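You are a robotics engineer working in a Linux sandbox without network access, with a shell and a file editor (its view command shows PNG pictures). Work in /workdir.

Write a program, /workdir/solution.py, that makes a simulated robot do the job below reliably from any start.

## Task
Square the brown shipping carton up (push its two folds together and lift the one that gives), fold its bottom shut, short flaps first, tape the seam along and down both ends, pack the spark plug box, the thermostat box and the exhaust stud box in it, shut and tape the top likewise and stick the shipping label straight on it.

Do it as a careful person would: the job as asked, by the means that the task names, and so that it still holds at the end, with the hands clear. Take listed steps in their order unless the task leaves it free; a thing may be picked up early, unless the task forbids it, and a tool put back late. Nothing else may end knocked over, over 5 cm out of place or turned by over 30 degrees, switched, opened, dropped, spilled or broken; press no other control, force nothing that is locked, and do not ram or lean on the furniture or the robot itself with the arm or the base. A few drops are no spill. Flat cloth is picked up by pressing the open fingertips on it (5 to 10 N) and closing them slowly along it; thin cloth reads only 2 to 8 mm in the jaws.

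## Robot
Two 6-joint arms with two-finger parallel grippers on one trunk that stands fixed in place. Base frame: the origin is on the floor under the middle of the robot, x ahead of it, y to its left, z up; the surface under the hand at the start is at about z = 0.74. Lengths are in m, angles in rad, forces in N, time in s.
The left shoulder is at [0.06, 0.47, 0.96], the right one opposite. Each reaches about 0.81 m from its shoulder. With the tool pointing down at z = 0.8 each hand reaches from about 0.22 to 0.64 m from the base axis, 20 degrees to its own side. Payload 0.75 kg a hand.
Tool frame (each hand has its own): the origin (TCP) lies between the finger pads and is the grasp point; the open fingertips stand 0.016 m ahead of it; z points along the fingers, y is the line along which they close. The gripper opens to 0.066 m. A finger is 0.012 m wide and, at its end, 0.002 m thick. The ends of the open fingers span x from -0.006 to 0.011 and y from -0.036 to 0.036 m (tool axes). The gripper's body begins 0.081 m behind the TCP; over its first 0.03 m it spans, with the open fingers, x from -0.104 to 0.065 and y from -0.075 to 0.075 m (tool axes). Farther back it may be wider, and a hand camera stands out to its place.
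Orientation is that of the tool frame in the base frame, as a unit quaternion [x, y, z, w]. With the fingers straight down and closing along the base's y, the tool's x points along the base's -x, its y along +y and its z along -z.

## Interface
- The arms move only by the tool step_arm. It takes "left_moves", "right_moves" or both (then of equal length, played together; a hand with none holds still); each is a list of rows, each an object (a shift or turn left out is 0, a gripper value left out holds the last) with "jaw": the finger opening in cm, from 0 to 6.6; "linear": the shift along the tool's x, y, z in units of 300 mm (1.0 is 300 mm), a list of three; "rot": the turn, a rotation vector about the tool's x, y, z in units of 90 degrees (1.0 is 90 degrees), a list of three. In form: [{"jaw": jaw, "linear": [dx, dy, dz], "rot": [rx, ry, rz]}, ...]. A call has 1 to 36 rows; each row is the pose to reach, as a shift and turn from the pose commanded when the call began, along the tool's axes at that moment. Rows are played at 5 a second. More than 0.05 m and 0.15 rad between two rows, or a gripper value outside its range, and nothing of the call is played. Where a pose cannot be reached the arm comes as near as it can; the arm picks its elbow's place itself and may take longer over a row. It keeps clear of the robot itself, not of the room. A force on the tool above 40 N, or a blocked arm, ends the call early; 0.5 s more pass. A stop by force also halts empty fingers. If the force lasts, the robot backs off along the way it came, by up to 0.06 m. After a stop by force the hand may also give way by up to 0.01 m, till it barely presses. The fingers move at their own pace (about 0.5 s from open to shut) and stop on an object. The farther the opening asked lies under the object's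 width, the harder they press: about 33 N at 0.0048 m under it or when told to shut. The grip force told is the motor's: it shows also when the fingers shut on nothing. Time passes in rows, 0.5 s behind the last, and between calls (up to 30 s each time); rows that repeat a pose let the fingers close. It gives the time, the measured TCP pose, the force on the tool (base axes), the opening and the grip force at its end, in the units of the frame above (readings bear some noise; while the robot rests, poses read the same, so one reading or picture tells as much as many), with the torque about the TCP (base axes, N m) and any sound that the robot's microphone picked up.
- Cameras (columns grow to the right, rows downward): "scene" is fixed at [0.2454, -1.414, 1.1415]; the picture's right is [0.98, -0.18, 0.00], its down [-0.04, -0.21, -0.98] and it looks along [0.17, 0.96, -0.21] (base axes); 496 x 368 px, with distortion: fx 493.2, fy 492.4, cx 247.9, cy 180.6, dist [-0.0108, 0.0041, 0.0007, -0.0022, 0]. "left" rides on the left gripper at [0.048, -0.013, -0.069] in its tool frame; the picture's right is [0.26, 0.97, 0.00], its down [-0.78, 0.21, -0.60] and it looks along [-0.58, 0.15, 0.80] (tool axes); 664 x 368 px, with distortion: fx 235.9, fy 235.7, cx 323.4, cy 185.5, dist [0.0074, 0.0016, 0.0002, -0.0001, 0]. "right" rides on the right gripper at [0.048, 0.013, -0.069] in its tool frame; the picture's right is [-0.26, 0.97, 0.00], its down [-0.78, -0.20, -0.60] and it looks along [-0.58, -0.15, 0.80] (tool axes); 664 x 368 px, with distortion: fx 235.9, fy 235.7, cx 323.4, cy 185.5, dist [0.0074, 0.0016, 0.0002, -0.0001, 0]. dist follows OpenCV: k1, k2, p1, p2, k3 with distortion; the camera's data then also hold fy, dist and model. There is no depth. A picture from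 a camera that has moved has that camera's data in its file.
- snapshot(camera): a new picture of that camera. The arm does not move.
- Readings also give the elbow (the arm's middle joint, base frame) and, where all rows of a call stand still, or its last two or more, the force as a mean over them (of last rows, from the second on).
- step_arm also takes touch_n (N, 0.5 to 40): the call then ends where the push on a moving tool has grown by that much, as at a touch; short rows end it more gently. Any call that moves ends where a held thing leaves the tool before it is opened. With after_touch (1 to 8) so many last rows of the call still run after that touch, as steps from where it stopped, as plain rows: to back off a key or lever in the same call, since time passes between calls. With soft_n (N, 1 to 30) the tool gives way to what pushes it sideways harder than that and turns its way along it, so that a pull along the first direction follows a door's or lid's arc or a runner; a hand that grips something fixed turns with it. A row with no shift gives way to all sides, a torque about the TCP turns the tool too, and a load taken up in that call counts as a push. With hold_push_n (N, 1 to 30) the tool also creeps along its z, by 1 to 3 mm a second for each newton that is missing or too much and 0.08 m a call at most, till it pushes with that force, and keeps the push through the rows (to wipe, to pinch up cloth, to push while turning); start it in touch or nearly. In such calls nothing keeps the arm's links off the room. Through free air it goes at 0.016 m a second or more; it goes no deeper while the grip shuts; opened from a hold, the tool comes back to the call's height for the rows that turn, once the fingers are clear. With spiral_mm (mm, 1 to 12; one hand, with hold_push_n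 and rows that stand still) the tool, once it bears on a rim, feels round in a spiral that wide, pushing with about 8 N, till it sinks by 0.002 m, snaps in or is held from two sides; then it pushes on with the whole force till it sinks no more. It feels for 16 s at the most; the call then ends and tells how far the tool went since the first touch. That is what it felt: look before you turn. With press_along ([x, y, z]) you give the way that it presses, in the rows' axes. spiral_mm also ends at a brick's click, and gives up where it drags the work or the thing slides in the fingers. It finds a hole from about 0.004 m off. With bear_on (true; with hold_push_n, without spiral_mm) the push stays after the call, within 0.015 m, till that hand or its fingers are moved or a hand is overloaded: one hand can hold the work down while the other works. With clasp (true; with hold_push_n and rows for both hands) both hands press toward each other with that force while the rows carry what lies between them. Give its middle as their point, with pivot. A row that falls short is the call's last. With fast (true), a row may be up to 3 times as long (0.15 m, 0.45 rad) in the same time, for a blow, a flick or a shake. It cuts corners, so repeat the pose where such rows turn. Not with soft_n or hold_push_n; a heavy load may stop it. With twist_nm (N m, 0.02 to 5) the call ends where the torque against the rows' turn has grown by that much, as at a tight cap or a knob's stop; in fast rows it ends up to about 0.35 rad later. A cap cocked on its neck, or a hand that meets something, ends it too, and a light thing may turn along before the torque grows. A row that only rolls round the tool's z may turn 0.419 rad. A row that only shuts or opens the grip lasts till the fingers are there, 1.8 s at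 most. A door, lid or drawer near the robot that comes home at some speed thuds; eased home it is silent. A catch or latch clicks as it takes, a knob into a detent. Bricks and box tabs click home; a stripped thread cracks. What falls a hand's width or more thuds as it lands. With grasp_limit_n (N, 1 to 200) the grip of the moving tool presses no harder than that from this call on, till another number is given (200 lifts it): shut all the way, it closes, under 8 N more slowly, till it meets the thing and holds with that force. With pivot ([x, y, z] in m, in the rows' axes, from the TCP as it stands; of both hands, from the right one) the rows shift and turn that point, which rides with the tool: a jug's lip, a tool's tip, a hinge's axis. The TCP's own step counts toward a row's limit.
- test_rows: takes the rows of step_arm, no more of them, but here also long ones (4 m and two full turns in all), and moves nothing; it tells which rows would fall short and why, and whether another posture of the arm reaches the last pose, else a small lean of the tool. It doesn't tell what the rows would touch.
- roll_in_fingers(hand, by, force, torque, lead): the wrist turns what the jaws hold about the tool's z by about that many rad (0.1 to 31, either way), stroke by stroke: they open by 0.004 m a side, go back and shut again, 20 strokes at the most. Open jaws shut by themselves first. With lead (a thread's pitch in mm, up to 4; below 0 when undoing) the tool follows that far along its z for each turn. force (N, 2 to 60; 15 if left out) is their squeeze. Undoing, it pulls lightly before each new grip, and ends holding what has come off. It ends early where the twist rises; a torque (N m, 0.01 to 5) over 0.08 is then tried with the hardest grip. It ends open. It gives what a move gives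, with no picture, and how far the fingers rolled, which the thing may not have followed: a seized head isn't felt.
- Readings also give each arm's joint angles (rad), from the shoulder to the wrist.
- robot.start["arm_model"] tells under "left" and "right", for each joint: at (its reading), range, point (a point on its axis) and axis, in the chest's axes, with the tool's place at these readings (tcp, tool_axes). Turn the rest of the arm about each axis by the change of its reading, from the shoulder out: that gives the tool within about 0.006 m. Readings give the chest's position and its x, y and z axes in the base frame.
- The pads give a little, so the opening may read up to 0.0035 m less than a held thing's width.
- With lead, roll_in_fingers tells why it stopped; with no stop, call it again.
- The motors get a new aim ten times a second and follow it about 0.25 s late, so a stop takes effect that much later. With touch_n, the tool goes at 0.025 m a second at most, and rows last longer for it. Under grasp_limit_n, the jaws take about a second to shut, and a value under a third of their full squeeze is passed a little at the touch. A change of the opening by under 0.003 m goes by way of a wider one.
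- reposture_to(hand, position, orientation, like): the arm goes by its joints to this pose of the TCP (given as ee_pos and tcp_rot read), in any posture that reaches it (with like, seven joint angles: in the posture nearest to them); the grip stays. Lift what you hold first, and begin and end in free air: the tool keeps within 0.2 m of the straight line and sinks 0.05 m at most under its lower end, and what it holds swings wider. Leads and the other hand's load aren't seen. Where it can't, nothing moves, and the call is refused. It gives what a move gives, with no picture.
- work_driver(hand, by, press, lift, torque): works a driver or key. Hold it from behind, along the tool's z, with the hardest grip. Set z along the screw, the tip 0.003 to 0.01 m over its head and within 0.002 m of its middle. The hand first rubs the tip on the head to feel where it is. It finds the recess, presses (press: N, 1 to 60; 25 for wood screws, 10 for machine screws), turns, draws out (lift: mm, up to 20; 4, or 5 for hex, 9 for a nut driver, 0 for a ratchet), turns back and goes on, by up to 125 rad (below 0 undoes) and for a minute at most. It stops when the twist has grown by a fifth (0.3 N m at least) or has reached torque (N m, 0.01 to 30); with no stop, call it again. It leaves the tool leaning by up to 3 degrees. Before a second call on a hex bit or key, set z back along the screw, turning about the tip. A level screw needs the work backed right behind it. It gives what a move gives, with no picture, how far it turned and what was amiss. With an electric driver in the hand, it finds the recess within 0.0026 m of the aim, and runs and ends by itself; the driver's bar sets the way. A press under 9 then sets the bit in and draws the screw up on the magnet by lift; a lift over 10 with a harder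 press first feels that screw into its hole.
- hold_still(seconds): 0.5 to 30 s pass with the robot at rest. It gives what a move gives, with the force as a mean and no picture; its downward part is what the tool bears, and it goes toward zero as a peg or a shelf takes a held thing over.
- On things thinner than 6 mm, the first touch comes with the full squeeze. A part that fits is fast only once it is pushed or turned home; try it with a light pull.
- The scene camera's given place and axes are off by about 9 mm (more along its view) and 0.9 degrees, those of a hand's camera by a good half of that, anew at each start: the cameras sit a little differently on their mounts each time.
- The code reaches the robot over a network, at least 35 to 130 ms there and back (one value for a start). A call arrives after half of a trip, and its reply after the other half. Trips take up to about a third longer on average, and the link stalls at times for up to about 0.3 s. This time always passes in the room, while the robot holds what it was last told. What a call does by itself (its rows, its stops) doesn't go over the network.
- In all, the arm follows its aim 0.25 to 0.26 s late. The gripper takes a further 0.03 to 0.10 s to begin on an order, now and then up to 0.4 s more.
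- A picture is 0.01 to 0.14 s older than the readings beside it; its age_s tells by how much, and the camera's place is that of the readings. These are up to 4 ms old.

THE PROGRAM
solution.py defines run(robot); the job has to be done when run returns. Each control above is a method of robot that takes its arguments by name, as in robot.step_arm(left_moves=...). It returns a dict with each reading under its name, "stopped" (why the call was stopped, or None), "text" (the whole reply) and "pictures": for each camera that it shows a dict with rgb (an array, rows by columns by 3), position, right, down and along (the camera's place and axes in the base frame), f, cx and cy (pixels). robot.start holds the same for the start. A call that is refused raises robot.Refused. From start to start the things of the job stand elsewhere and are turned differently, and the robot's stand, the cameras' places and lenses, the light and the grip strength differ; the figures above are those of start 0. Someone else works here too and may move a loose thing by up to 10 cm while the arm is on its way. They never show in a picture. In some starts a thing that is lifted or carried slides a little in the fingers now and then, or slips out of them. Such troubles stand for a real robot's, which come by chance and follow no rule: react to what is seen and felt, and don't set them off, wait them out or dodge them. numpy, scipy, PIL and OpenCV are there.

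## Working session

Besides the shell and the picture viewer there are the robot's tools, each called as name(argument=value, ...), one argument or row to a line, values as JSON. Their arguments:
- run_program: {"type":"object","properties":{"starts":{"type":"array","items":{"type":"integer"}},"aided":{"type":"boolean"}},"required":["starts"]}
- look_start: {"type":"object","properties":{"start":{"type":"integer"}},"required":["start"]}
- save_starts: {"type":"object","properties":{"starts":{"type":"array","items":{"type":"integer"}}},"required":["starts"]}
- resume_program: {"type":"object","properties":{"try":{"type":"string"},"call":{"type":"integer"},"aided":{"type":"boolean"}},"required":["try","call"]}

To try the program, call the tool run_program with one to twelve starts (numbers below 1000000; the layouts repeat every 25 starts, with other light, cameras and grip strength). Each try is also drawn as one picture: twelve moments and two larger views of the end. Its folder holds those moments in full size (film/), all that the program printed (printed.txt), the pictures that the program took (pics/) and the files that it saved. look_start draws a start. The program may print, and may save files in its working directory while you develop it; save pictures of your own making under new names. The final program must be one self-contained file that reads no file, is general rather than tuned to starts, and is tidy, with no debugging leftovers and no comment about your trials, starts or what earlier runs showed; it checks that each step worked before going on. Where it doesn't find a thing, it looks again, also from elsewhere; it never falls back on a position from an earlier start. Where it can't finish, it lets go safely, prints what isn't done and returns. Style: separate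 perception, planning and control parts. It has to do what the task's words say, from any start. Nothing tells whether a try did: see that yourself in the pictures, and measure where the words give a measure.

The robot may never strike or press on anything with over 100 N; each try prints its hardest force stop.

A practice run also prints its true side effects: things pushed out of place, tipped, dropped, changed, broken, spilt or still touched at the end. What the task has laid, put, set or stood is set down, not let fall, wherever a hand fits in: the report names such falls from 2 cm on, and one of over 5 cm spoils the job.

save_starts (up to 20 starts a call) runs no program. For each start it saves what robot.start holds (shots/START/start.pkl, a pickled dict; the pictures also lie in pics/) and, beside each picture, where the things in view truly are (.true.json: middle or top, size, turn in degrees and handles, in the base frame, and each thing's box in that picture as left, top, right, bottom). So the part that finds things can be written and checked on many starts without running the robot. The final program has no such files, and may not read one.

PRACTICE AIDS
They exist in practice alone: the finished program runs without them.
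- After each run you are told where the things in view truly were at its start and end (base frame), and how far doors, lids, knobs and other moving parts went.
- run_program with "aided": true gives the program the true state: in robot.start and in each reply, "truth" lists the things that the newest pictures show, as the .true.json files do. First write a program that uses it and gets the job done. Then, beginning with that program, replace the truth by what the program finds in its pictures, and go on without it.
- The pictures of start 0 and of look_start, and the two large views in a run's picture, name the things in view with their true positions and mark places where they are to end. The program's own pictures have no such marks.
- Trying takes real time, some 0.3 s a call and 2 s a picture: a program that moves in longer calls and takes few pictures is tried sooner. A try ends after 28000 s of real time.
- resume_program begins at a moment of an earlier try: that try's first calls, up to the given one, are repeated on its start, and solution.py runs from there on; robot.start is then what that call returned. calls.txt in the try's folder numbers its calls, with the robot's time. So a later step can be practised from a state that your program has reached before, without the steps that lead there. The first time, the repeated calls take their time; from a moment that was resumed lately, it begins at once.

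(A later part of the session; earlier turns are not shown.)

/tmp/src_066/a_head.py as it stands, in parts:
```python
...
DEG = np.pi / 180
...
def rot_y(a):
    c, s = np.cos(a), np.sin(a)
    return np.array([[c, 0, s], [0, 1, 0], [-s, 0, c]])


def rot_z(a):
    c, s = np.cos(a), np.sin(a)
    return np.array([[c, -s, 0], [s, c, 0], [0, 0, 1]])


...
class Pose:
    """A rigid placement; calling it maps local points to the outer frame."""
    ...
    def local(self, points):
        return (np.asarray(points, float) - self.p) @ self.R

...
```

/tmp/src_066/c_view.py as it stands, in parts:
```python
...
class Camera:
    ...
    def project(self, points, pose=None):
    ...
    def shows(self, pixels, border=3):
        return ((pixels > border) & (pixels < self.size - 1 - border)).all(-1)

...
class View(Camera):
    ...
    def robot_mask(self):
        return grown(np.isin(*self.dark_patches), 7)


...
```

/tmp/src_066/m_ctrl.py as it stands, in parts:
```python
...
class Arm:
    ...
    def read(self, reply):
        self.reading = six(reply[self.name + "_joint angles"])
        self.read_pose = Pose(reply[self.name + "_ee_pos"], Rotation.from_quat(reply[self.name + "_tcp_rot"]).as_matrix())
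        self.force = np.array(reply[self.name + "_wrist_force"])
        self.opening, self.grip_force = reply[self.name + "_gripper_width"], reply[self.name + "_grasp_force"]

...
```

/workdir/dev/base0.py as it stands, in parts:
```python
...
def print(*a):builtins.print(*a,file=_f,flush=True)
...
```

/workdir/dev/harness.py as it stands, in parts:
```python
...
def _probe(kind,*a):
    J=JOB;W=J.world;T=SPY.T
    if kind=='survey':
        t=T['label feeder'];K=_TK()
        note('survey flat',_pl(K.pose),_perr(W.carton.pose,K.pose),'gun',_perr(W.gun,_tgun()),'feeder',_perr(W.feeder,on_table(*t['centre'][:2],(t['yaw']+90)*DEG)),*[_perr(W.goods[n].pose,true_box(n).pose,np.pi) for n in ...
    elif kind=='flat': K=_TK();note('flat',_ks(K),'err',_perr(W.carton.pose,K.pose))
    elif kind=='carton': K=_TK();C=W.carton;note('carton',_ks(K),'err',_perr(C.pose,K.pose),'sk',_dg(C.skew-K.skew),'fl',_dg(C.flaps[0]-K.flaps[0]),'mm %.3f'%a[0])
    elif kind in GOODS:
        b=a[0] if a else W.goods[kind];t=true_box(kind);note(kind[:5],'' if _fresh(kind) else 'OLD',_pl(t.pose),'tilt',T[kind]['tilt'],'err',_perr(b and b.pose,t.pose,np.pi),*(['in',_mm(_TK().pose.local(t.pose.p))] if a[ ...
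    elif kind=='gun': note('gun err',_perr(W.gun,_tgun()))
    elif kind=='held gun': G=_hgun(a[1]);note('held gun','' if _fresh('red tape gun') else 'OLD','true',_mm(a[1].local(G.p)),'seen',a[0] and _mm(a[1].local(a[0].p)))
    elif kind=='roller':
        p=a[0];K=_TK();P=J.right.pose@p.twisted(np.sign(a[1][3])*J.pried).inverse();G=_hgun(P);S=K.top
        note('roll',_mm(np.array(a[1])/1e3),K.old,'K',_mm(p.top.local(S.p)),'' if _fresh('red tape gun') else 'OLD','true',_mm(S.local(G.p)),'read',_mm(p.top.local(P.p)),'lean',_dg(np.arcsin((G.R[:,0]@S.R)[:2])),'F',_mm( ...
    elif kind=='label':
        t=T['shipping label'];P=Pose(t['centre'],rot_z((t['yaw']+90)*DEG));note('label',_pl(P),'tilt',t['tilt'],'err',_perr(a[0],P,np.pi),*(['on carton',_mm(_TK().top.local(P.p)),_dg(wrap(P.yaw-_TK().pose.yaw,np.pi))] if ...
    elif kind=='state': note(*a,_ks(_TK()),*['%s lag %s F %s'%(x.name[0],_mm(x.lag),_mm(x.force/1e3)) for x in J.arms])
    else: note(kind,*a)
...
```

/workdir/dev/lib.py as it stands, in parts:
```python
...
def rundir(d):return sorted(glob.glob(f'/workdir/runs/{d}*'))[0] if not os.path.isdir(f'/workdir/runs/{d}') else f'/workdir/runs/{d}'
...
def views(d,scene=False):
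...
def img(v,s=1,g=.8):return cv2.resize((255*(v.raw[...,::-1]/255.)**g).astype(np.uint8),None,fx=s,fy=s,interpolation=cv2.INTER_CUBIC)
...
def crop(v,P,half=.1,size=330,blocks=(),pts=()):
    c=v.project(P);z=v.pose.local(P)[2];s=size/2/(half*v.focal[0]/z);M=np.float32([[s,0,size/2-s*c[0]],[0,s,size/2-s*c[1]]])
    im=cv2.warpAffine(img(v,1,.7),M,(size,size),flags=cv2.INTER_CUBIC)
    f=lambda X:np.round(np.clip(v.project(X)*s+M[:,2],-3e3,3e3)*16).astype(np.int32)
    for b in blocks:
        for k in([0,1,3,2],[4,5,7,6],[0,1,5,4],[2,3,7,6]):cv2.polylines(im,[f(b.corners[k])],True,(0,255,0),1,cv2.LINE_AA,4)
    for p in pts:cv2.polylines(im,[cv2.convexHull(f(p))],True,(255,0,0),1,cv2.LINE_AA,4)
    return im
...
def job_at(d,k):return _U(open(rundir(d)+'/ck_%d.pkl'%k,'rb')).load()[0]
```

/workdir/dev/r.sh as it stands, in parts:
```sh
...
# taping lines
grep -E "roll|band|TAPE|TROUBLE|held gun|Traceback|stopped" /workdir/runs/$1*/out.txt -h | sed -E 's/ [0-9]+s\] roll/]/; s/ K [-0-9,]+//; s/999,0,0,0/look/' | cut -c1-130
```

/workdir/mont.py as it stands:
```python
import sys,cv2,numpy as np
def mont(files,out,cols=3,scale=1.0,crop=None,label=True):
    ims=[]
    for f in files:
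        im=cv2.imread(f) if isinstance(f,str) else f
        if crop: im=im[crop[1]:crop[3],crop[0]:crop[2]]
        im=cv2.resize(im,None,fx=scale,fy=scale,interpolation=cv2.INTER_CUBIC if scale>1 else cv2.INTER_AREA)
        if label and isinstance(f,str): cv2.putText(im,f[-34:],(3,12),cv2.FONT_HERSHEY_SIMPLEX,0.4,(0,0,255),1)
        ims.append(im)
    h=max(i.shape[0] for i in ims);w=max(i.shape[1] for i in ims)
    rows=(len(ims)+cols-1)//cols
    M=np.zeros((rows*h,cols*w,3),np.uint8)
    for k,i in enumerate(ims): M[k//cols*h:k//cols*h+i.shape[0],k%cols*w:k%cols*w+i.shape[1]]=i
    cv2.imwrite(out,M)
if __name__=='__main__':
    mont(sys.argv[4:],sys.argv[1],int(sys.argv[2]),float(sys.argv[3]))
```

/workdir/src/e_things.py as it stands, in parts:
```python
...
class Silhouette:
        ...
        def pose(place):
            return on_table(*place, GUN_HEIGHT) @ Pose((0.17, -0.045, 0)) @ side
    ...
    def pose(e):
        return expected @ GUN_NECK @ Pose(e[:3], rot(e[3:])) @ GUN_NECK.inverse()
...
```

```bash
cd /workdir; sed -n '3,60p' runs/066_start31/out.txt | cut -c1-150
```

```text
[43 77s] DONE look over the table cpu 34 08:11:24
[44 108s] CHECKPOINT 0 107.9
[46 112s] exhau (379,200,755 91) tilt 0 err 2,1,-1.7
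[49 118s] exhau (379,200,755 91) tilt 0 err -1,3,-0.3
[62 135s] exhau (457,287,755 90) tilt 0 err 3,3,0.0
[64 142s] therm (449,90,760 -90) tilt 0 err 1,1,-0.5
[67 148s] therm (449,90,760 -90) tilt 0 err -1,2,-0.2
[82 167s] therm (580,288,760 -90) tilt 0 err 0,2,0.0
[84 174s] spark (405,-44,760 -76) tilt 0 err 1,2,1.2
[87 178s] spark (405,-44,760 -76) tilt 0 err 2,2,-0.1
[98 196s] spark (521,168,760 -29) tilt 0 err -1,2,-1.0
[101 201s] flat (392,-307,746 -129) t90 sk2 fl 0,0,0,0 err 1,1,-0.2
[111 223s] flat (326,-265,746 -110) t90 sk2 fl 0,0,0,0 err 0,1,-0.1
[115 234s] !! stopped in row 7 (right hand) the force on the tool passed its limit at 51 N (the readings are from after the stop); the commanded pose 
[116 235s] !! stopped in row 2 (right hand) the force on the tool passed its limit at 52 N (the readings are from after the stop); the commanded pose 
[121 246s] flat (344,-174,746 -94) t90 sk2 fl 0,0,0,0 err -2,2,-0.4
[135 267s] met -0.0018 0.0038 0.0017 (345,-173,747 -94) t90 sk2 fl 0,0,0,0 l lag -5,-1,-3 F -3,7,9 r lag -1,9,2 F -12,-17,9
[136 270s] squeezed (348,-169,749 -94) t90 sk4 fl 0,0,0,0 l lag -8,-5,-2 F 0,11,13 r lag -2,19,6 F -4,-26,-12
[137 272s] lift (348,-161,768 -95) t90 sk19 fl 0,0,0,0 l lag -8,-9,-1 F 13,3,2 r lag 0,7,3 F 8,-7,-8
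[138 275s] lift (348,-149,797 -94) t90 sk44 fl 0,0,0,0 l lag -7,-5,-3 F 3,5,9 r lag -1,5,0 F -3,-9,-3
[139 277s] lift (351,-116,819 -94) t90 sk76 fl 0,0,0,0 l lag -7,-5,-2 F 1,6,9 r lag -3,2,-5 F -10,-13,11
[140 279s] lift (353,-91,822 -94) t90 sk96 fl 0,0,0,0 l lag -6,-3,-3 F 3,2,7 r lag -3,-1,-6 F -8,-8,10
[142 288s] bend (354,-70,813 -94) t90 sk112 fl 0,0,0,0 l lag 0,2,1 F 10,-8,-9 r lag -2,-5,-11 F -6,-8,11
[143 290s] bend (352,-78,796 -94) t90 sk135 fl 0,0,0,0 l lag 1,2,1 F 9,-8,-8 r lag 0,2,2 F -12,-16,4
[144 292s] bend (350,-101,812 -94) t90 sk113 fl 0,0,0,0 l lag 2,1,1 F 7,-7,-7 r lag 2,0,0 F 12,16,1
[145 294s] bend (349,-127,818 -94) t90 sk93 fl 0,0,0,0 l lag 1,1,0 F 7,-6,-8 r lag 1,0,-1 F 11,11,3
[146 296s] bend (347,-152,815 -94) t90 sk73 fl 0,0,0,0 l lag 1,1,1 F 6,-5,-8 r lag 0,0,-2 F 13,10,1
[150 300s] carton (347,-152,816 -94) t90 sk73 fl 0,0,0,0 err 0,2,-0.0 sk 0 fl -1,0,0,1 mm 0.023
[150 300s] DONE square the carton up cpu 21 08:16:02
[151 304s] CHECKPOINT 1 304.1
[157 314s] !! stopped in row 5 (left hand) the held thing left the tool; the commanded pose is now the measured one
[158 320s] pinched left 0.0049 (337,-152,828 -95) t81 sk68 fl 0,0,-9,0 l lag 3,3,-12 F 0,-1,-7 r lag 1,-1,-1 F -8,-1,-6
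[160 326s] TROUBLE Blocked('the left hand has lost its hold') play:2188<move:2192<stand_up:2686<guarded:3205
[165 332s] carton (369,-14,868 -70) t1 sk73 fl 0,0,-1,0 err 2,4,-1.0 sk 0 fl -3,1,1,0 mm 0.028
[168 342s] carton (367,-12,866 -68) t0 sk73 fl 0,0,-1,0 err 2,4,-0.1 sk -1 fl 3,1,2,2 mm 0.043
[168 342s] DONE stand the carton up cpu 16 08:17:11
[169 351s] CHECKPOINT 2 350.8
[177 365s] swing 90 (370,-14,866 -72) t0 sk87 fl -2,94,-2,85 l lag -5,4,-11 F 4,-4,9 r lag 0,-3,-8 F -15,-13,4
[180 369s] swing 158 (367,-11,867 -72) t0 sk89 fl -2,150,-2,151 l lag -5,8,-9 F 10,-20,-1 r lag 7,-10,-8 F 12,24,0
[182 380s] swing 70 (368,-11,866 -71) t0 sk88 fl -1,91,-2,91 l lag -2,0,1 F 12,-15,0 r lag -2,2,-3 F 13,13,-1
[186 384s] carton (368,-11,866 -71) t0 sk88 fl -1,91,-2,91 err 0,1,-0.1 sk 1 fl 2,-1,4,-1 mm 0.023
[186 384s] DONE fold the short flaps of the bottom cpu 2 08:18:10
[187 387s] CHECKPOINT 3 386.9
[193 395s] swing 0 (368,-10,866 -71) t0 sk87 fl 0,91,0,90 l lag -1,0,2 F 14,-7,-3 r lag -1,-1,-1 F -6,-16,-5
[194 398s] swing 100 (371,-9,866 -71) t0 sk87 fl 88,91,84,90 l lag -3,4,-11 F 6,-1,9 r lag 2,-4,-8 F -2,6,11
[196 407s] swing 40 (370,-9,866 -71) t0 sk88 fl 52,91,50,90 l lag 1,2,-3 F -15,11,-1 r lag -3,1,-1 F 8,18,0
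[200 412s] carton (370,-10,866 -71) t0 sk88 fl 52,91,50,90 err 0,1,0.3 sk 2 fl -2,-1,0,-1 mm 0.026
[200 412s] DONE fold the long flaps of the bottom cpu 2 08:18:46
[201 414s] CHECKPOINT 4 414.1
[211 427s] clasped -0.0035 (374,-14,866 -70) t0 sk88 fl 52,91,50,90 l lag 0,-1,0 F -15,18,8 r lag -7,6,-2 F -12,-14,5
[212 431s] borne (361,-176,867 -58) t1 sk87 fl 52,91,50,90 l lag 4,1,1 F -10,22,6 r lag -6,6,-1 F -14,-8,2
[218 439s] carton (361,-176,866 -58) t0 sk87 fl 52,91,49,90 err 0,4,0.2 sk 1 fl -2,-1,2,-1 mm 0.016
[220 444s] gun err -4,1,-0.4
[233 471s] held gun true 5,1,-6 seen 4,0,-9
[241 483s] holding (359,-176,866 -57) t0 sk87 fl 90,91,90,90 l lag -1,8,-37 F 1,-2,20 r lag 0,0,-4 F 6,2,-6
[244 485s] band 0.91 0.0015 -0.0027
[244 485s] roll 999,0,0,0 K 3,-3,-1 true 148,2,16 read 150,4,15 lean 22,0 F 0,2,-13 w21.7 
[247 491s] roll 112,-57,13,-5 K 3,-3,-1 true 125,1,-57 read 119,2,-58 lean 15,-1 F 9,1,-14 w22.0 
```

```bash
cd /workdir; grep -E "pinched|stood" runs/05[4-6]*/out.txt runs/06[06]*/out.txt | cut -c6-150; sed -n '/CHECKPOINT 12/,$p' runs/066_start31/out.txt | sed -E 's/ [0-9]+s\] roll/]/; s/999,0,0,0/look/' | cut -c1-140
```

```text
055_start26/out.txt:[171 337s] pinched right 0.0032 (353,-174,816 -98) t85 sk65 fl 0,0,-15,0 l lag 4,-1,0 F -2,2,-5 r lag 2,-3,3 F 0,-2,-10
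055_start26/out.txt:[173 344s] stood (361,-41,870 -96) t2 sk71 fl 0,0,1,0 l lag 4,0,0 F -2,0,-2 r lag -1,-2,-5 F 3,3,7
055_start28/out.txt:[151 280s] pinched left 0.0027 (374,-149,830 -93) t78 sk60 fl 0,0,-10,0 l lag 2,2,-16 F 0,3,-8 r lag 0,5,2 F -9,-4,-7
055_start28/out.txt:[153 286s] stood (390,-9,877 -68) t3 sk70 fl 0,0,-2,0 l lag 2,4,-15 F 3,-4,6 r lag 0,5,2 F -4,-2,-3
056_start25/out.txt:[149 260s] pinched left 0.0036 (371,-151,819 -91) t85 sk70 fl 0,0,-15,0 l lag 1,1,0 F -1,3,-6 r lag 0,3,1 F -10,-2,-8
056_start25/out.txt:[151 266s] stood (356,22,867 -75) t0 sk70 fl 0,0,-1,0 l lag 2,1,0 F 4,-4,10 r lag 0,2,1 F -5,-1,-2
056_start27/out.txt:[117 218s] pinched left 0.0037 (386,-145,822 -91) t83 sk66 fl 0,0,-13,0 l lag 2,0,-6 F 0,-4,-7 r lag -1,3,1 F -10,-3,-7
056_start27/out.txt:[119 224s] stood (359,16,870 -75) t1 sk70 fl 0,0,-2,0 l lag 2,0,-3 F 3,-2,6 r lag -2,3,0 F -4,-2,-3
060_start29/out.txt:[164 317s] pinched right 0.0039 (357,-148,815 -98) t86 sk64 fl 0,0,-15,0 l lag 1,3,-1 F 11,-2,2 r lag 2,1,7 F -3,-4,-3
060_start29/out.txt:[166 324s] stood (359,-36,867 -95) t1 sk69 fl 0,0,0,0 l lag 2,3,-1 F 8,-1,1 r lag -1,-4,0 F 12,10,17
060_start30/out.txt:[118 216s] pinched left 0.0036 (410,-171,824 -91) t83 sk69 fl 1,0,-12,0 l lag 1,2,-6 F 3,-13,-8 r lag 0,4,3 F -7,-2,-7
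060_start30/out.txt:[120 223s] stood (361,25,868 -75) t1 sk70 fl 1,0,0,0 l lag 0,-2,-1 F 4,-2,8 r lag 0,4,2 F -6,-2,-3
066_start31/out.txt:[158 320s] pinched left 0.0049 (337,-152,828 -95) t81 sk68 fl 0,0,-9,0 l lag 3,3,-12 F 0,-1,-7 r lag 1,-1,-1 F -8,-1,-6
066_start33/out.txt:[120 226s] pinched left 0.0029 (381,-124,822 -91) t82 sk62 fl 0,0,-14,0 l lag 3,2,-4 F -1,1,-8 r lag -2,7,1 F -9,-2,-8
066_start33/out.txt:[122 233s] stood (357,18,873 -76) t3 sk70 fl 0,0,-2,0 l lag 4,2,-6 F 2,-3,7 r lag -2,6,0 F -6,-1,-4
066_start34/out.txt:[134 249s] pinched left 0.0028 (381,-141,822 -93) t81 sk61 fl 0,0,-14,0 l lag 1,2,-5 F 0,1,-6 r lag -3,3,0 F -7,-2,-5
066_start34/out.txt:[136 256s] stood (370,0,868 -68) t1 sk69 fl 0,0,-1,0 l lag 5,3,-1 F 7,-7,10 r lag -3,3,0 F -5,-2,-3
[420 857s] CHECKPOINT 12 856.7
[428 868s] clasped -0.0041 (365,-6,792 -76) t0 sk93 fl 47,91,45,91 l lag -1,-4,-1 F -16,20,13 r lag -3,6,0 F -14,-17,9
[429 872s] borne (362,-175,792 -60) t0 sk93 fl 47,91,45,91 l lag 0,-2,2 F -10,22,10 r lag -4,9,3 F -15,-8,3
[435 880s] carton (362,-175,792 -60) t0 sk93 fl 47,91,45,91 err -2,3,0.2 sk 0 fl 1,-1,1,-1 mm 0.024
[437 885s] gun err -3,2,0.2
[449 911s] held gun true 7,2,-10 seen 5,0,-14
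[456 922s] holding (362,-175,792 -60) t0 sk93 fl 90,91,90,91 l lag -3,10,-36 F -2,3,19 r lag -1,-1,-5 F 4,3,-6
[459 924s] band 0.92 0.0007 -0.0022
[459] look K 3,0,-2 true 149,2,15 read 151,3,14 lean 22,0 F -1,1,-13 w21.7 
[461 930s] !! heard rip, snap, rip
[461] 112,-57,13,-5 K 3,0,-2 true 125,7,-55 read 119,9,-54 lean 14,0 F 4,6,-7 w22.0 rip, snap, rip
[462] 112,-3,15,-5 K 3,0,-2 true 123,10,-3 read 120,2,-2 lean 16,3 F 6,1,-12 w22.4 rip
[464 936s] band 0.88 0.0169 -0.0027
[464] look K 3,0,-2 true 157,17,16 read 150,4,16 lean 24,5 F 0,2,-13 w22.0 
[465 939s] !! heard snap
[466] 112,-57,13,-5 K 3,0,-2 true 127,2,-58 read 121,7,-55 lean 16,-1 F 4,7,-8 w22.4 rip
[467 945s] !! heard snap, rip
[467] 112,-3,15,-5 K 3,0,-2 true 124,5,-6 read 120,3,-3 lean 17,1 F 5,2,-14 w22.4 snap, rip
[469 947s] band 0.86 0.0104 0.0002
[469] look K 3,0,-2 true 164,10,16 read 153,4,16 lean 26,2 F 2,1,-13 w22.4 
[470 950s] !! heard snap
[471] 112,-57,13,-5 K 3,0,-2 true 127,0,-59 read 120,3,-56 lean 16,-1 F 8,3,-11 w22.4 rip
[472 956s] !! heard snap, rip
[472] 112,-3,15,-5 K 3,0,-2 true 124,-1,-5 read 119,4,-1 lean 17,-1 F 5,2,-13 w22.4 snap, rip
[473] 114,14,17,-5 K 3,0,-2 true 116,4,10 read 111,5,13 lean 17,0 F 1,1,-14 w22.4 
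[474] 102,21,18,0 K 3,0,-2 true 116,1,21 read 105,1,22 lean 22,1 F 2,1,-15 w22.4 
[475 961s] band 0.85 0.0022 -0.0005
[475] look K 3,0,-2 true 116,1,21 read 105,1,22 lean 22,1 F 2,1,-15 w22.4 
[476] 90,16,18,0 K 3,0,-2 true 106,-2,14 read 92,2,16 lean 22,-1 F 6,-12,-9 w22.4 
[477] 87,-2,17,0 K 3,0,-2 true 100,3,7 read 90,8,9 lean 21,1 F -4,6,14 w22.4 rip
[478 964s] band 0.84 0.0025 -0.0009
[478] look K 3,0,-2 true 100,3,7 read 91,8,8 lean 21,1 F -4,6,14 w22.4 
[479] 50,-4,16,0 K 3,0,-2 true 71,-3,7 read 59,7,8 lean 21,-1 F 8,-9,0 w22.0 rip
[480 967s] band 0.83 -0.0021 -0.001
[480] look K 3,0,-2 true 71,-3,7 read 59,7,8 lean 21,-1 F 8,-9,0 w22.0 
[481] 10,-4,15,0 K 3,0,-2 true 31,-1,7 read 20,8,8 lean 20,-1 F 8,-9,2 w22.0 rip, rip
[482 970s] band 0.79 0.0004 -0.001
[482] look K 3,0,-2 true 31,-1,7 read 20,8,8 lean 20,-1 F 8,-9,2 w22.0 
[486 982s] steady (362,-175,793 -60) t0 sk93 fl 90,91,90,91 l lag -10,10,-43 F -11,10,24 r lag -5,0,-12 F -4,-9,1
[487] -45,-4,13,0 K 3,0,-2 true -26,-3,8 read -36,8,9 lean 18,-1 F 10,-8,3 w22.0 rip, rip
[488] -104,-4,13,0 K 3,0,-2 true -87,-2,8 read -96,8,9 lean 17,-1 F 11,-9,1 w22.0 rip, rip
[489] -112,14,20,0 K 3,0,-2 true -104,-11,13 read -112,-1,13 lean 22,-3 F 14,-10,-9 w22.0 
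[490] -128,18,48,0 K 3,0,-2 true -120,-2,18 read -129,10,12 lean 51,-3 F 23,-13,-7 w22.0 
[491] -135,8,55,0 K 3,0,-2 true -127,-3,8 read -133,10,3 lean 57,-3 F 23,-12,-5 w22.0 
[492] -127,-14,59,0 K 3,0,-2 true -127,-6,-14 read -133,8,-21 lean 60,-3 F 23,-13,-3 w22.0 
[493] -110,-14,62,0 K 3,0,-2 true -121,-2,1 read -127,13,-5 lean 61,-2 F -34,13,-3 w22.0 rip
[494] -133,-14,59,0 K 3,0,-2 true -126,-3,-15 read -132,13,-21 lean 61,-4 F 27,-16,-4 w22.0 rip
[495] -133,-26,59,0 K 3,0,-2 true -127,-6,-27 read -132,10,-33 lean 60,-5 F -8,2,2 w22.0 
[496] -110,-26,62,0 K 3,0,-2 true -127,-6,-20 read -130,13,-23 lean 59,-3 F -35,14,-7 w22.0 rip
[497] -110,-26,62,5 K 8,1,-2 true -127,-7,-29 read -128,12,-36 lean 62,-5 F 15,-14,-3 w22.4 rip
[498] -110,-46,62,5 K 11,2,-2 true -127,-5,-45 read -125,11,-52 lean 64,-5 F -10,-1,2 w22.4 rip
[499] -110,-48,55,5 K 11,2,-2 true -128,-3,-36 read -126,14,-42 lean 55,-5 F -31,13,-7 w22.4 
[500 1022s] !! heard snap
[500] -110,-54,39,5 K 11,2,-2 true -131,-5,-41 read -131,11,-44 lean 39,-4 F -26,13,-4 w22.4 snap
[501] -160,-50,42,0 K 11,2,-2 true -167,-5,-54 read -160,13,-56 lean 42,-7 F 22,-14,-6 w22.0 
[507 1049s] gun down [0.002 -0.003 0.004] (368,-182,792 -59) t1 sk93 fl 90,91,90,91 l lag 2,0,1 F 9,-2,1 r lag -2,3,-3 F -8,8,8
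[511 1055s] gun err -1,3,-0.3
[514 1059s] carton (367,-182,792 -59) t0 sk93 fl 90,91,90,91 err -1,2,-0.3 sk 1 fl 0,-1,0,-1 mm 0.017
[517 1063s] TAPE [0.072 0.072]
[517 1063s] DONE tape the seam of the top cpu 7 08:34:14
[518 1065s] CHECKPOINT 13 1064.9
[525 1074s] clasped -0.0039 (368,-184,792 -58) t0 sk93 fl 90,91,90,91 l lag 2,0,0 F -13,24,11 r lag -9,5,-14 F 24,-4,-9
[526 1081s] borne (364,78,793 -89) t0 sk93 fl 90,91,90,91 l lag -1,-5,4 F -12,8,4 r lag -9,5,-10 F 13,-2,-9
[532 1088s] carton (363,79,792 -89) t0 sk93 fl 90,91,90,91 err -1,2,0.3 sk 0 fl 0,-1,0,-1 mm 0.018
[534 1092s] label (546,-47,815 20) tilt 0 err -1,4,-2.6
[548 1120s] label (323,61,914 94) tilt 33 err -2,5,-8.0
[552 1126s] laid (363,78,792 -89) t0 sk93 fl 90,91,90,91 l lag 2,-1,2 F 0,1,4 r lag 0,0,-2 F 2,1,4
[557 1138s] dabbed (363,78,792 -89) t0 sk93 fl 90,91,90,91 l lag 0,2,-4 F 3,0,11 r lag 0,0,1 F -1,-2,4
[563 1155s] dabbed (363,78,792 -89) t0 sk93 fl 90,91,90,91 l lag 0,1,-4 F 2,-1,10 r lag -1,0,-7 F 7,5,-6
[566 1160s] label (327,50,845 98) tilt 0 err -2,2,0.7 on carton 28,-37,-1 7
[566 1160s] DONE stick the label on cpu 4 08:36:39
[567 1161s] CHECKPOINT 14 1161.1
```

```bash
cd /workdir; export OMP_NUM_THREADS=1; cat dev/tp.py; python3 dev/tp.py 066_start31 066_start33 066_start34
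```

```text
# unfolded views of the tape: tp.py run...
exec(open('/workdir/dev/lib.py').read())
import re
rows=[]
for d in sys.argv[1:]:
    V={v.n:v for v in views(d)};last=None
    for l in open(rundir(d)+'/out.txt'):
        m=re.match(r'\[(\d+) \d+s\] TAPE',l)
        if m:last=int(m[1])
        m=re.search(r'CHECKPOINT (5|13) ',l)
        if not m:continue
        K=job_at(d,int(m[1])).world.carton
        s,y=np.meshgrid(np.arange(-.215,.215,.0006),np.arange(.05,-.05,-.0006));h=.1135
        P=K.top(np.c_[np.clip(s,-h,h).ravel(),y.ravel(),np.minimum(0,h-abs(s)).ravel()])
        ims=[]
        for n in(last-1,last):
            uv=V[n].project(P).astype(np.float32);ims.append(cv2.remap(img(V[n],1,.65),uv[:,0].reshape(s.shape),uv[:,1].reshape(s.shape),cv2.INTER_CUBIC))
        im=np.where((s<0)[...,None],*ims).copy();cv2.putText(im,d+' '+m[1],(2,12),0,.45,(255,255,255));im[len(im)//2,::12]=(0,255,0);rows.append(im)
if len(rows)%2:rows.append(rows[0]*0)
cv2.imwrite('/workdir/v/a.png',np.vstack([np.hstack(rows[i:i+2]) for i in range(0,len(rows),2)]))
```

View /workdir/v/a.png

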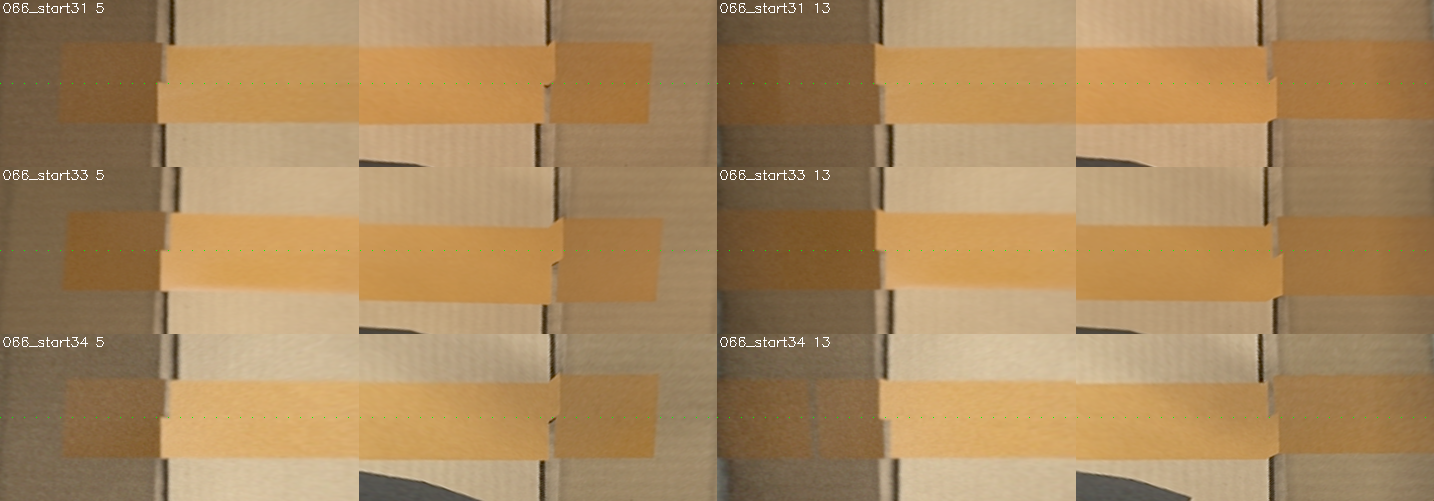

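```bash
cd /workdir; for d in 065_start27 066_start31 066_start33 066_start34; do echo "== $d"; grep -E "roll (112,|114,|-110,|-108,|-1[23][0-9],-)|TAPE" runs/$d/out.txt | sed -E 's/ [0-9]+s\] roll/]/; s/ K [-0-9,]+//; s/ lean [-0-9,]+//' | cut -c1-130; done | awk '!/066_start31/ || 1' | grep -v "^\[4[6-9][0-9]\].*w22.4 *$" | head -120
```

```text
== 065_start27
[256] 112,-57,13,-5 true 123,1,-64 read 121,1,-58 F 7,1,-15 w22.7 
[257] 112,-57,13,-15 true 122,5,-63 read 115,5,-56 F 9,-12,-8 w24.5 
[258] 112,-57,13,-18 true 123,4,-65 read 114,4,-58 F 4,17,2 w25.0 
[259] 112,-3,15,-18 true 124,1,-12 read 115,4,-5 F 5,1,-14 w25.3 rip, rip
[260] 114,14,17,-18 true 59,10,10 read 66,17,19 F 3,1,-11 w22.0 rip
[280] -127,-13,59,0 true -134,-1,-23 read -131,13,-21 F -4,2,1 w22.0 
[281] -110,-13,62,0 true -125,-2,-20 read -119,13,-14 F -26,14,-5 w22.0 
[282] -110,-13,62,5 true -127,-5,-33 read -113,15,-17 F 20,-14,-5 w22.7 
[283] -110,-13,62,15 true -126,-7,-22 read -119,11,-12 F -11,6,-10 w25.3 rip
[284] -110,-33,62,15 true -125,-4,-48 read -120,14,-39 F -8,1,2 w25.5 rip
[285] -110,-44,62,15 true -125,-5,-59 read -120,14,-50 F -9,1,2 w25.5 
[286] -110,-48,55,15 true -126,-2,-54 read -118,15,-44 F -26,12,-6 w25.5 
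[287] -110,-54,39,15 true -130,-3,-57 read -120,13,-50 F -22,12,-4 w25.5 snap
[304 623s] TAPE [0.06 0.066]
== 066_start31
[247] 112,-57,13,-5 true 125,1,-57 read 119,2,-58 F 9,1,-14 w22.0 
[248] 112,-3,15,-5 true 120,5,-1 read 114,6,0 F 4,2,-13 w22.0 rip, rip
[249] 114,14,17,-5 true 103,7,12 read 99,5,14 F 1,1,-13 w21.7 
[267] -127,-12,59,0 true -129,2,-22 read -129,6,-22 F 2,0,0 w21.7 
[268] -110,-12,62,0 true -126,2,-18 read -121,10,-11 F -24,12,-4 w22.0 
[269] -110,-12,62,5 true -126,1,-26 read -119,11,-18 F 15,-11,-6 w22.4 rip
[270] -110,-32,62,5 true -126,-1,-50 read -117,9,-40 F -8,3,1 w22.8 
[271] -110,-42,62,5 true -126,-1,-60 read -117,10,-49 F -8,3,1 w22.8 
[272] -138,-36,55,0 true -162,12,-54 read -141,23,-37 F 13,-10,-8 w23.2 
[275] -134,-13,59,0 true -153,3,-37 read -135,16,-21 F -4,2,1 w22.8 
[280] -110,-48,55,5 true -126,10,-55 read -116,22,-46 F -23,13,-6 w23.2 
[281] -110,-54,39,5 true -131,7,-58 read -119,17,-53 F -18,11,-3 w23.2 
[282] -108,-58,31,5 true -137,6,-55 read -124,18,-50 F -20,12,1 w23.2 
[283] -110,-48,55,5 true -124,11,-64 read -117,22,-57 F 19,-12,-6 w23.2 
[284] -110,-54,39,5 true -131,8,-59 read -120,17,-52 F -20,13,-4 w23.2 snap
[303 633s] TAPE [0.063 0.066]
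[461] 112,-57,13,-5 true 125,7,-55 read 119,9,-54 F 4,6,-7 w22.0 rip, snap, rip
[462] 112,-3,15,-5 true 123,10,-3 read 120,2,-2 F 6,1,-12 w22.4 rip
[466] 112,-57,13,-5 true 127,2,-58 read 121,7,-55 F 4,7,-8 w22.4 rip
[467] 112,-3,15,-5 true 124,5,-6 read 120,3,-3 F 5,2,-14 w22.4 snap, rip
[471] 112,-57,13,-5 true 127,0,-59 read 120,3,-56 F 8,3,-11 w22.4 rip
[472] 112,-3,15,-5 true 124,-1,-5 read 119,4,-1 F 5,2,-13 w22.4 snap, rip
[492] -127,-14,59,0 true -127,-6,-14 read -133,8,-21 F 23,-13,-3 w22.0 
[493] -110,-14,62,0 true -121,-2,1 read -127,13,-5 F -34,13,-3 w22.0 rip
[494] -133,-14,59,0 true -126,-3,-15 read -132,13,-21 F 27,-16,-4 w22.0 rip
[495] -133,-26,59,0 true -127,-6,-27 read -132,10,-33 F -8,2,2 w22.0 
[496] -110,-26,62,0 true -127,-6,-20 read -130,13,-23 F -35,14,-7 w22.0 rip
[497] -110,-26,62,5 true -127,-7,-29 read -128,12,-36 F 15,-14,-3 w22.4 rip
[498] -110,-46,62,5 true -127,-5,-45 read -125,11,-52 F -10,-1,2 w22.4 rip
[500] -110,-54,39,5 true -131,-5,-41 read -131,11,-44 F -26,13,-4 w22.4 snap
[517 1063s] TAPE [0.072 0.072]
== 066_start33
[203] 112,-57,13,-5 true 124,0,-56 read 118,2,-56 F 9,4,-12 w22.3 rip
[204] 112,-3,15,-5 true 119,3,1 read 113,4,1 F 5,2,-12 w22.3 rip, rip
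[205] 114,14,17,-5 true 100,6,16 read 100,7,16 F 4,-8,-13 w21.9 
[223] -127,-13,59,0 true -131,0,-23 read -132,11,-21 F -4,2,1 w21.7 
[224] -110,-13,62,0 true -126,-1,-20 read -120,10,-12 F -26,11,-5 w22.1 rip
[225] -110,-13,62,5 true -126,-5,-28 read -119,12,-19 F 16,-11,-7 w22.6 rip
[226] -110,-33,62,5 true -126,-6,-49 read -119,9,-42 F -5,2,1 w23.1 rip
[227] -110,-42,62,5 true -127,-6,-59 read -119,10,-51 F -3,-3,0 w23.1 
[228] -110,-48,55,5 true -126,-5,-53 read -118,11,-45 F -23,11,-5 w23.1 
[229] -110,-54,39,5 true -132,-6,-57 read -120,8,-51 F -21,10,-2 w23.1 snap
[248 479s] TAPE [0.066 0.063]
[418] 112,-57,13,-5 true 126,7,-53 read 116,8,-55 F 8,3,-6 w22.3 rip
[419] 112,-3,15,-5 true 122,7,2 read 112,4,0 F 5,3,-9 w22.5 rip
[427] 112,-57,13,-5 true 127,5,-56 read 117,5,-56 F 6,2,-12 w22.3 rip
[428] 112,-3,15,-5 true 121,10,-1 read 113,6,-1 F 4,1,-12 w22.3 rip, rip
[429] 114,14,17,-5 true 110,10,15 read 105,7,16 F 4,1,-14 w22.1 
[447] -127,-14,59,0 true -127,-4,-17 read -134,8,-22 F -1,-1,0 w22.1 
[448] -110,-14,62,0 true -127,-2,-16 read -133,12,-17 F -28,9,-8 w22.1 rip
[449] -110,-14,62,5 true -127,2,-15 read -126,14,-19 F 11,-14,-4 w22.1 
[450] -110,-34,62,5 true -126,0,-31 read -123,11,-36 F -11,-2,2 w22.1 rip
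[451] -110,-48,62,5 true -126,-2,-45 read -123,12,-50 F -14,0,2 w22.1 rip
[452] -110,-48,55,5 true -126,1,-37 read -124,13,-41 F -27,11,-8 w22.1 
[453] -110,-54,39,5 true -130,0,-44 read -126,11,-45 F -24,9,-5 w22.1 rip, snap
[474 900s] TAPE [0.072 0.072]
== 066_start34
[217] 112,-57,13,-5 true 123,3,-58 read 121,2,-57 F 6,2,-14 w22.3 
[218] 112,-3,15,-5 true 118,9,2 read 116,7,2 F 3,2,-12 w22.3 rip, rip
[219] 114,14,17,-5 true 104,8,15 read 104,7,16 F 2,2,-13 w22.0 
[238] -127,-13,59,0 true -128,2,-21 read -129,11,-22 F -2,2,1 w21.7 
[239] -110,-13,62,0 true -125,-1,-17 read -121,11,-10 F -28,13,-4 w22.3 rip
[240] -110,-13,62,5 true -126,-3,-27 read -122,13,-23 F -3,-2,-2 w22.6 rip
[241] -110,-33,62,5 true -126,-5,-48 read -123,11,-46 F -9,3,2 w23.2 rip
[242] -110,-37,62,5 true -126,-4,-52 read -123,12,-49 F -10,1,1 w23.2 
[243] -110,-48,55,5 true -126,1,-47 read -122,16,-44 F -26,13,-4 w23.2 
[244] -110,-54,39,5 true -132,-6,-51 read -126,11,-49 F -17,10,-5 w23.2 snap
[263 503s] TAPE [0.066 0.063]
[433] 112,-57,13,-5 true 123,6,-51 read 120,4,-55 F 6,4,-8 w22.3 rip
[434] 112,-3,15,-5 true 119,14,2 read 115,3,-1 F 4,2,-12 w22.6 rip, rip
[435] 114,14,17,-5 true 106,16,14 read 104,2,12 F 2,2,-13 w22.3 
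[455] -127,-11,59,0 true -126,-6,-14 read -131,3,-22 F 10,-5,-2 w22.0 
[456] -110,-11,62,0 true -120,2,3 read -125,13,-4 F -18,6,-4 w22.0 rip
[457] -133,-11,59,0 true -131,-4,-10 read -137,8,-17 F 26,-14,-4 w22.0 
[458] -133,-23,59,0 true -132,-4,-23 read -136,7,-28 F -6,3,1 w22.0 
[459] -110,-23,62,0 true -128,-3,-22 read -131,9,-26 F -35,14,-8 w22.0 rip
[460] -110,-23,62,5 true -126,-3,-25 read -127,9,-32 F 6,-10,-3 w22.0 rip
[461] -110,-43,62,5 true -126,-4,-40 read -122,7,-49 F -14,3,2 w22.0 
[462] -138,-36,55,0 true -150,14,-24 read -143,25,-30 F 2,-3,-12 w22.0 
[465] -134,-11,59,0 true -148,4,-15 read -141,16,-21 F 28,-16,-4 w22.0 
[472] -110,-48,55,5 true -128,9,-33 read -117,21,-40 F -28,14,-8 w22.0 
[473] -110,-54,39,5 true -128,6,-42 read -119,16,-47 F -24,13,-7 w22.0 snap
[490 936s] TAPE [0.072 0.072]
```

```bash
cd /workdir; export OMP_NUM_THREADS=1; cat > /tmp/a.py <<'EOF'
exec(open('/workdir/dev/lib.py').read())
best=[]
for d in ('066_start33',):
  for v in views(d):
    t=v.T.get('leaflet')
    if not t:continue
    c=np.array(t['centre']);p=v.project(c)
    if v.shows(p,60) and v.pose.local(c)[2]>0 and not v.robot_mask[int(p[1]),int(p[0])]:best.append((v.pose.local(c)[2],v.n,v,t))
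best.sort(key=lambda b:b[0]);print([(round(b[0],2),b[1]) for b in best[:8]])
ims=[]
for _,_,v,t in best[:4]:
    P=Pose(t['centre'],rot_z((t['yaw']+90)*DEG)@rot_y(30*DEG))
    y,z=np.meshgrid(np.arange(.23,-.23,-.0006),np.arange(.17,-.17,-.0006))
    uv=v.project(P(np.stack([0*y,y,z],-1))).astype(np.float32);ims.append(cv2.remap(img(v),uv,None,cv2.INTER_CUBIC))
cv2.imwrite('v/a.png',np.vstack([np.hstack(ims[:2]),np.hstack(ims[2:4])]))
EOF
python3 /tmp/a.py
```

```text
[(np.float64(0.4), 403), (np.float64(0.41), 190), (np.float64(0.41), 358), (np.float64(0.43), 207), (np.float64(0.43), 210), (np.float64(0.43), 212), (np.float64(0.43), 214), (np.float64(0.43), 200)]
```

View /workdir/v/a.png

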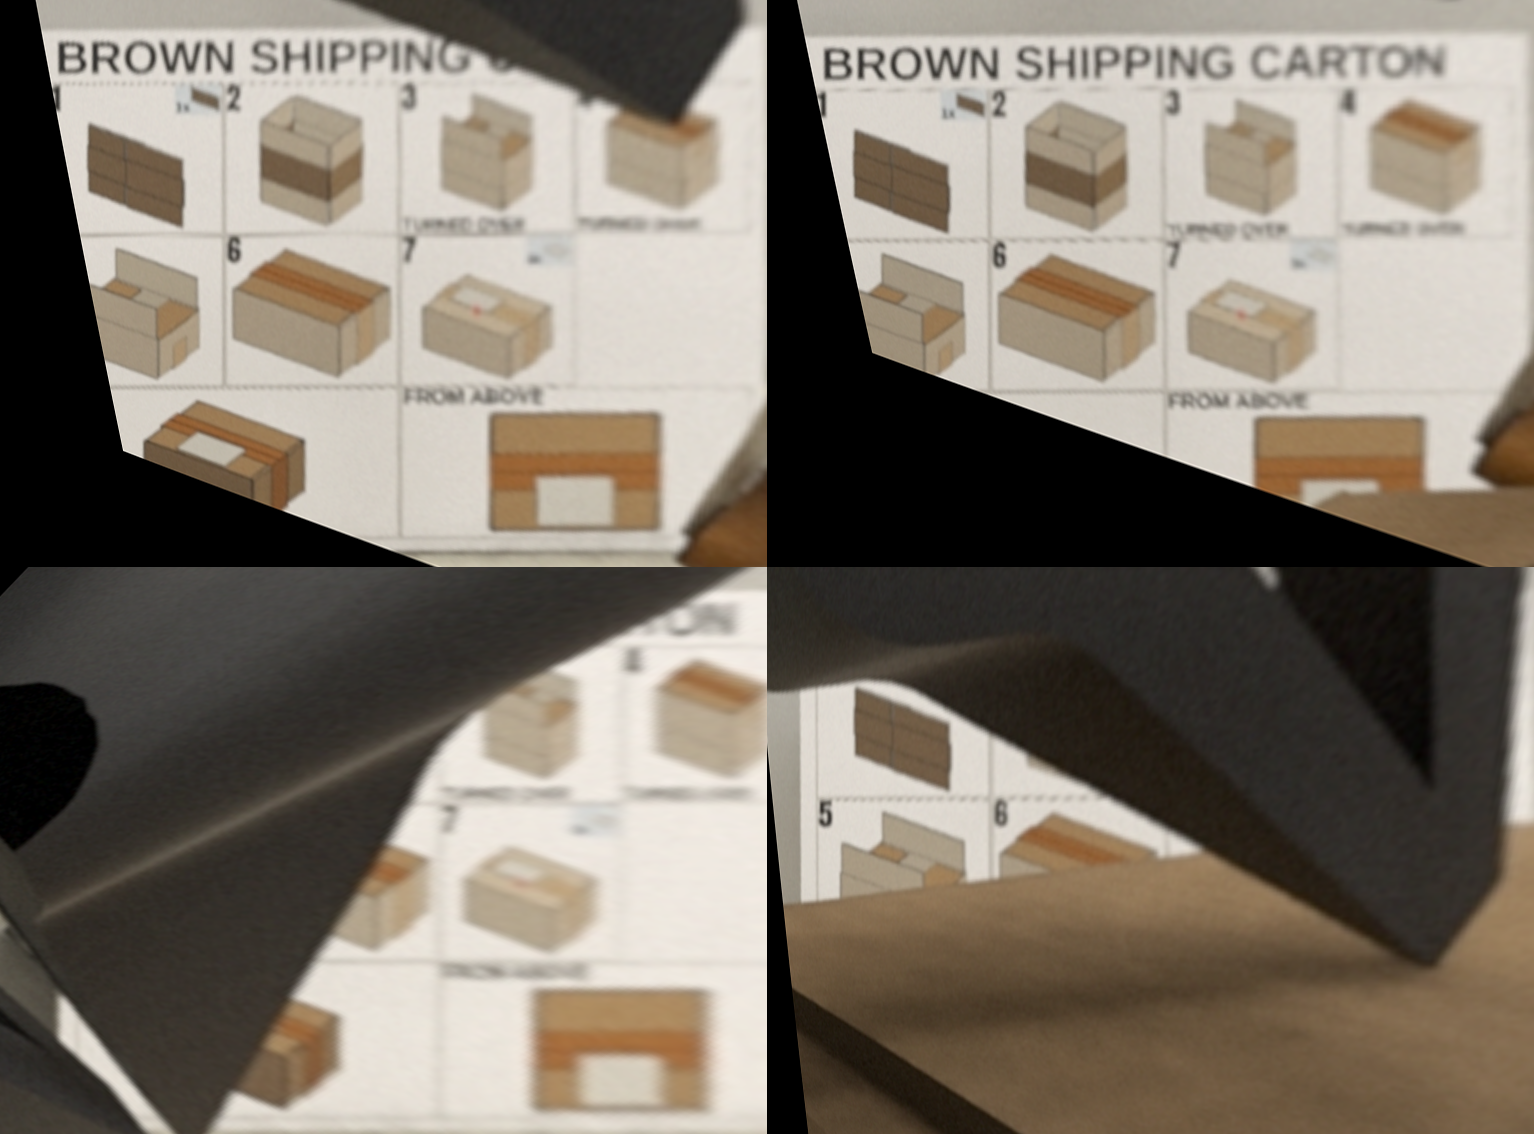

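```bash
cd /workdir; export OMP_NUM_THREADS=1; cat > /tmp/a.py <<'EOF'
exec(open('/workdir/dev/lib.py').read())
ims=[]
for d in ['054_start19','055_start26','055_start28','056_start25','060_start30','066_start31','066_start33','066_start34']:
    ls=[l for l in open(rundir(d)+'/out.txt') if '] label' in l]
    P=job_at(d,14).labelling
    print(d,P.holder.name,'askew %.0f'%(np.arccos(21*DEG/P.pitch)/DEG),*[l[l.index('tilt'):].strip() for l in ls],sep=' | ')
    V={v.n:v for v in views(d)}
    for l in ls[:2] if d[-2:] in('31','33','26') else []:
        v=V[int(l[1:l.index(' ')])];ims.append(crop(v,np.array(v.T['shipping label']['centre']),.09,400))
cv2.imwrite('v/a.png',np.vstack([np.hstack(ims[0::2]),np.hstack(ims[1::2])]))
EOF
python3 /tmp/a.py
```

```text
054_start19 | left | askew 12 | tilt 0 err -1,2,-2.1 | tilt 33 err 1,-2,-0.8 | tilt 0 err 2,-4,0.2 on carton -13,39,-1 0
055_start26 | left | askew 0 | tilt 0 err -1,4,-1.1 | tilt 31 err -2,3,0.1 | tilt 0 err 0,2,0.6 on carton 0,-37,-1 -1
055_start28 | left | askew 12 | tilt 0 err 1,0,-0.2 | tilt 32 err 4,0,1.3 | tilt 0 err 1,-1,-1.0 on carton -12,35,-1 -1
056_start25 | right | askew 25 | tilt 0 err 2,-1,-1.3 | tilt 34 err 2,0,0.6 | tilt 0 err 1,0,0.9 on carton 27,-36,-1 -1
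060_start30 | left | askew 25 | tilt 0 err 1,1,-0.2 | tilt 34 err -1,2,1.6 | tilt 0 err 0,0,-3.2 on carton -24,39,-1 -1
066_start31 | right | askew 25 | tilt 0 err -1,4,-2.6 | tilt 33 err -2,5,-8.0 | tilt 0 err -2,2,0.7 on carton 28,-37,-1 7
066_start33 | left | askew 0 | tilt 0 err 1,0,-1.9 | tilt 32 err 1,-2,1.0 | tilt 0 err 1,-2,1.0 on carton -1,-34,-1 1
066_start34 | left | askew 0 | tilt 0 err 1,-1,-1.0 | tilt 32 err 1,-1,-0.9 | tilt 0 err 0,-3,2.2 on carton -2,-39,-1 1
```

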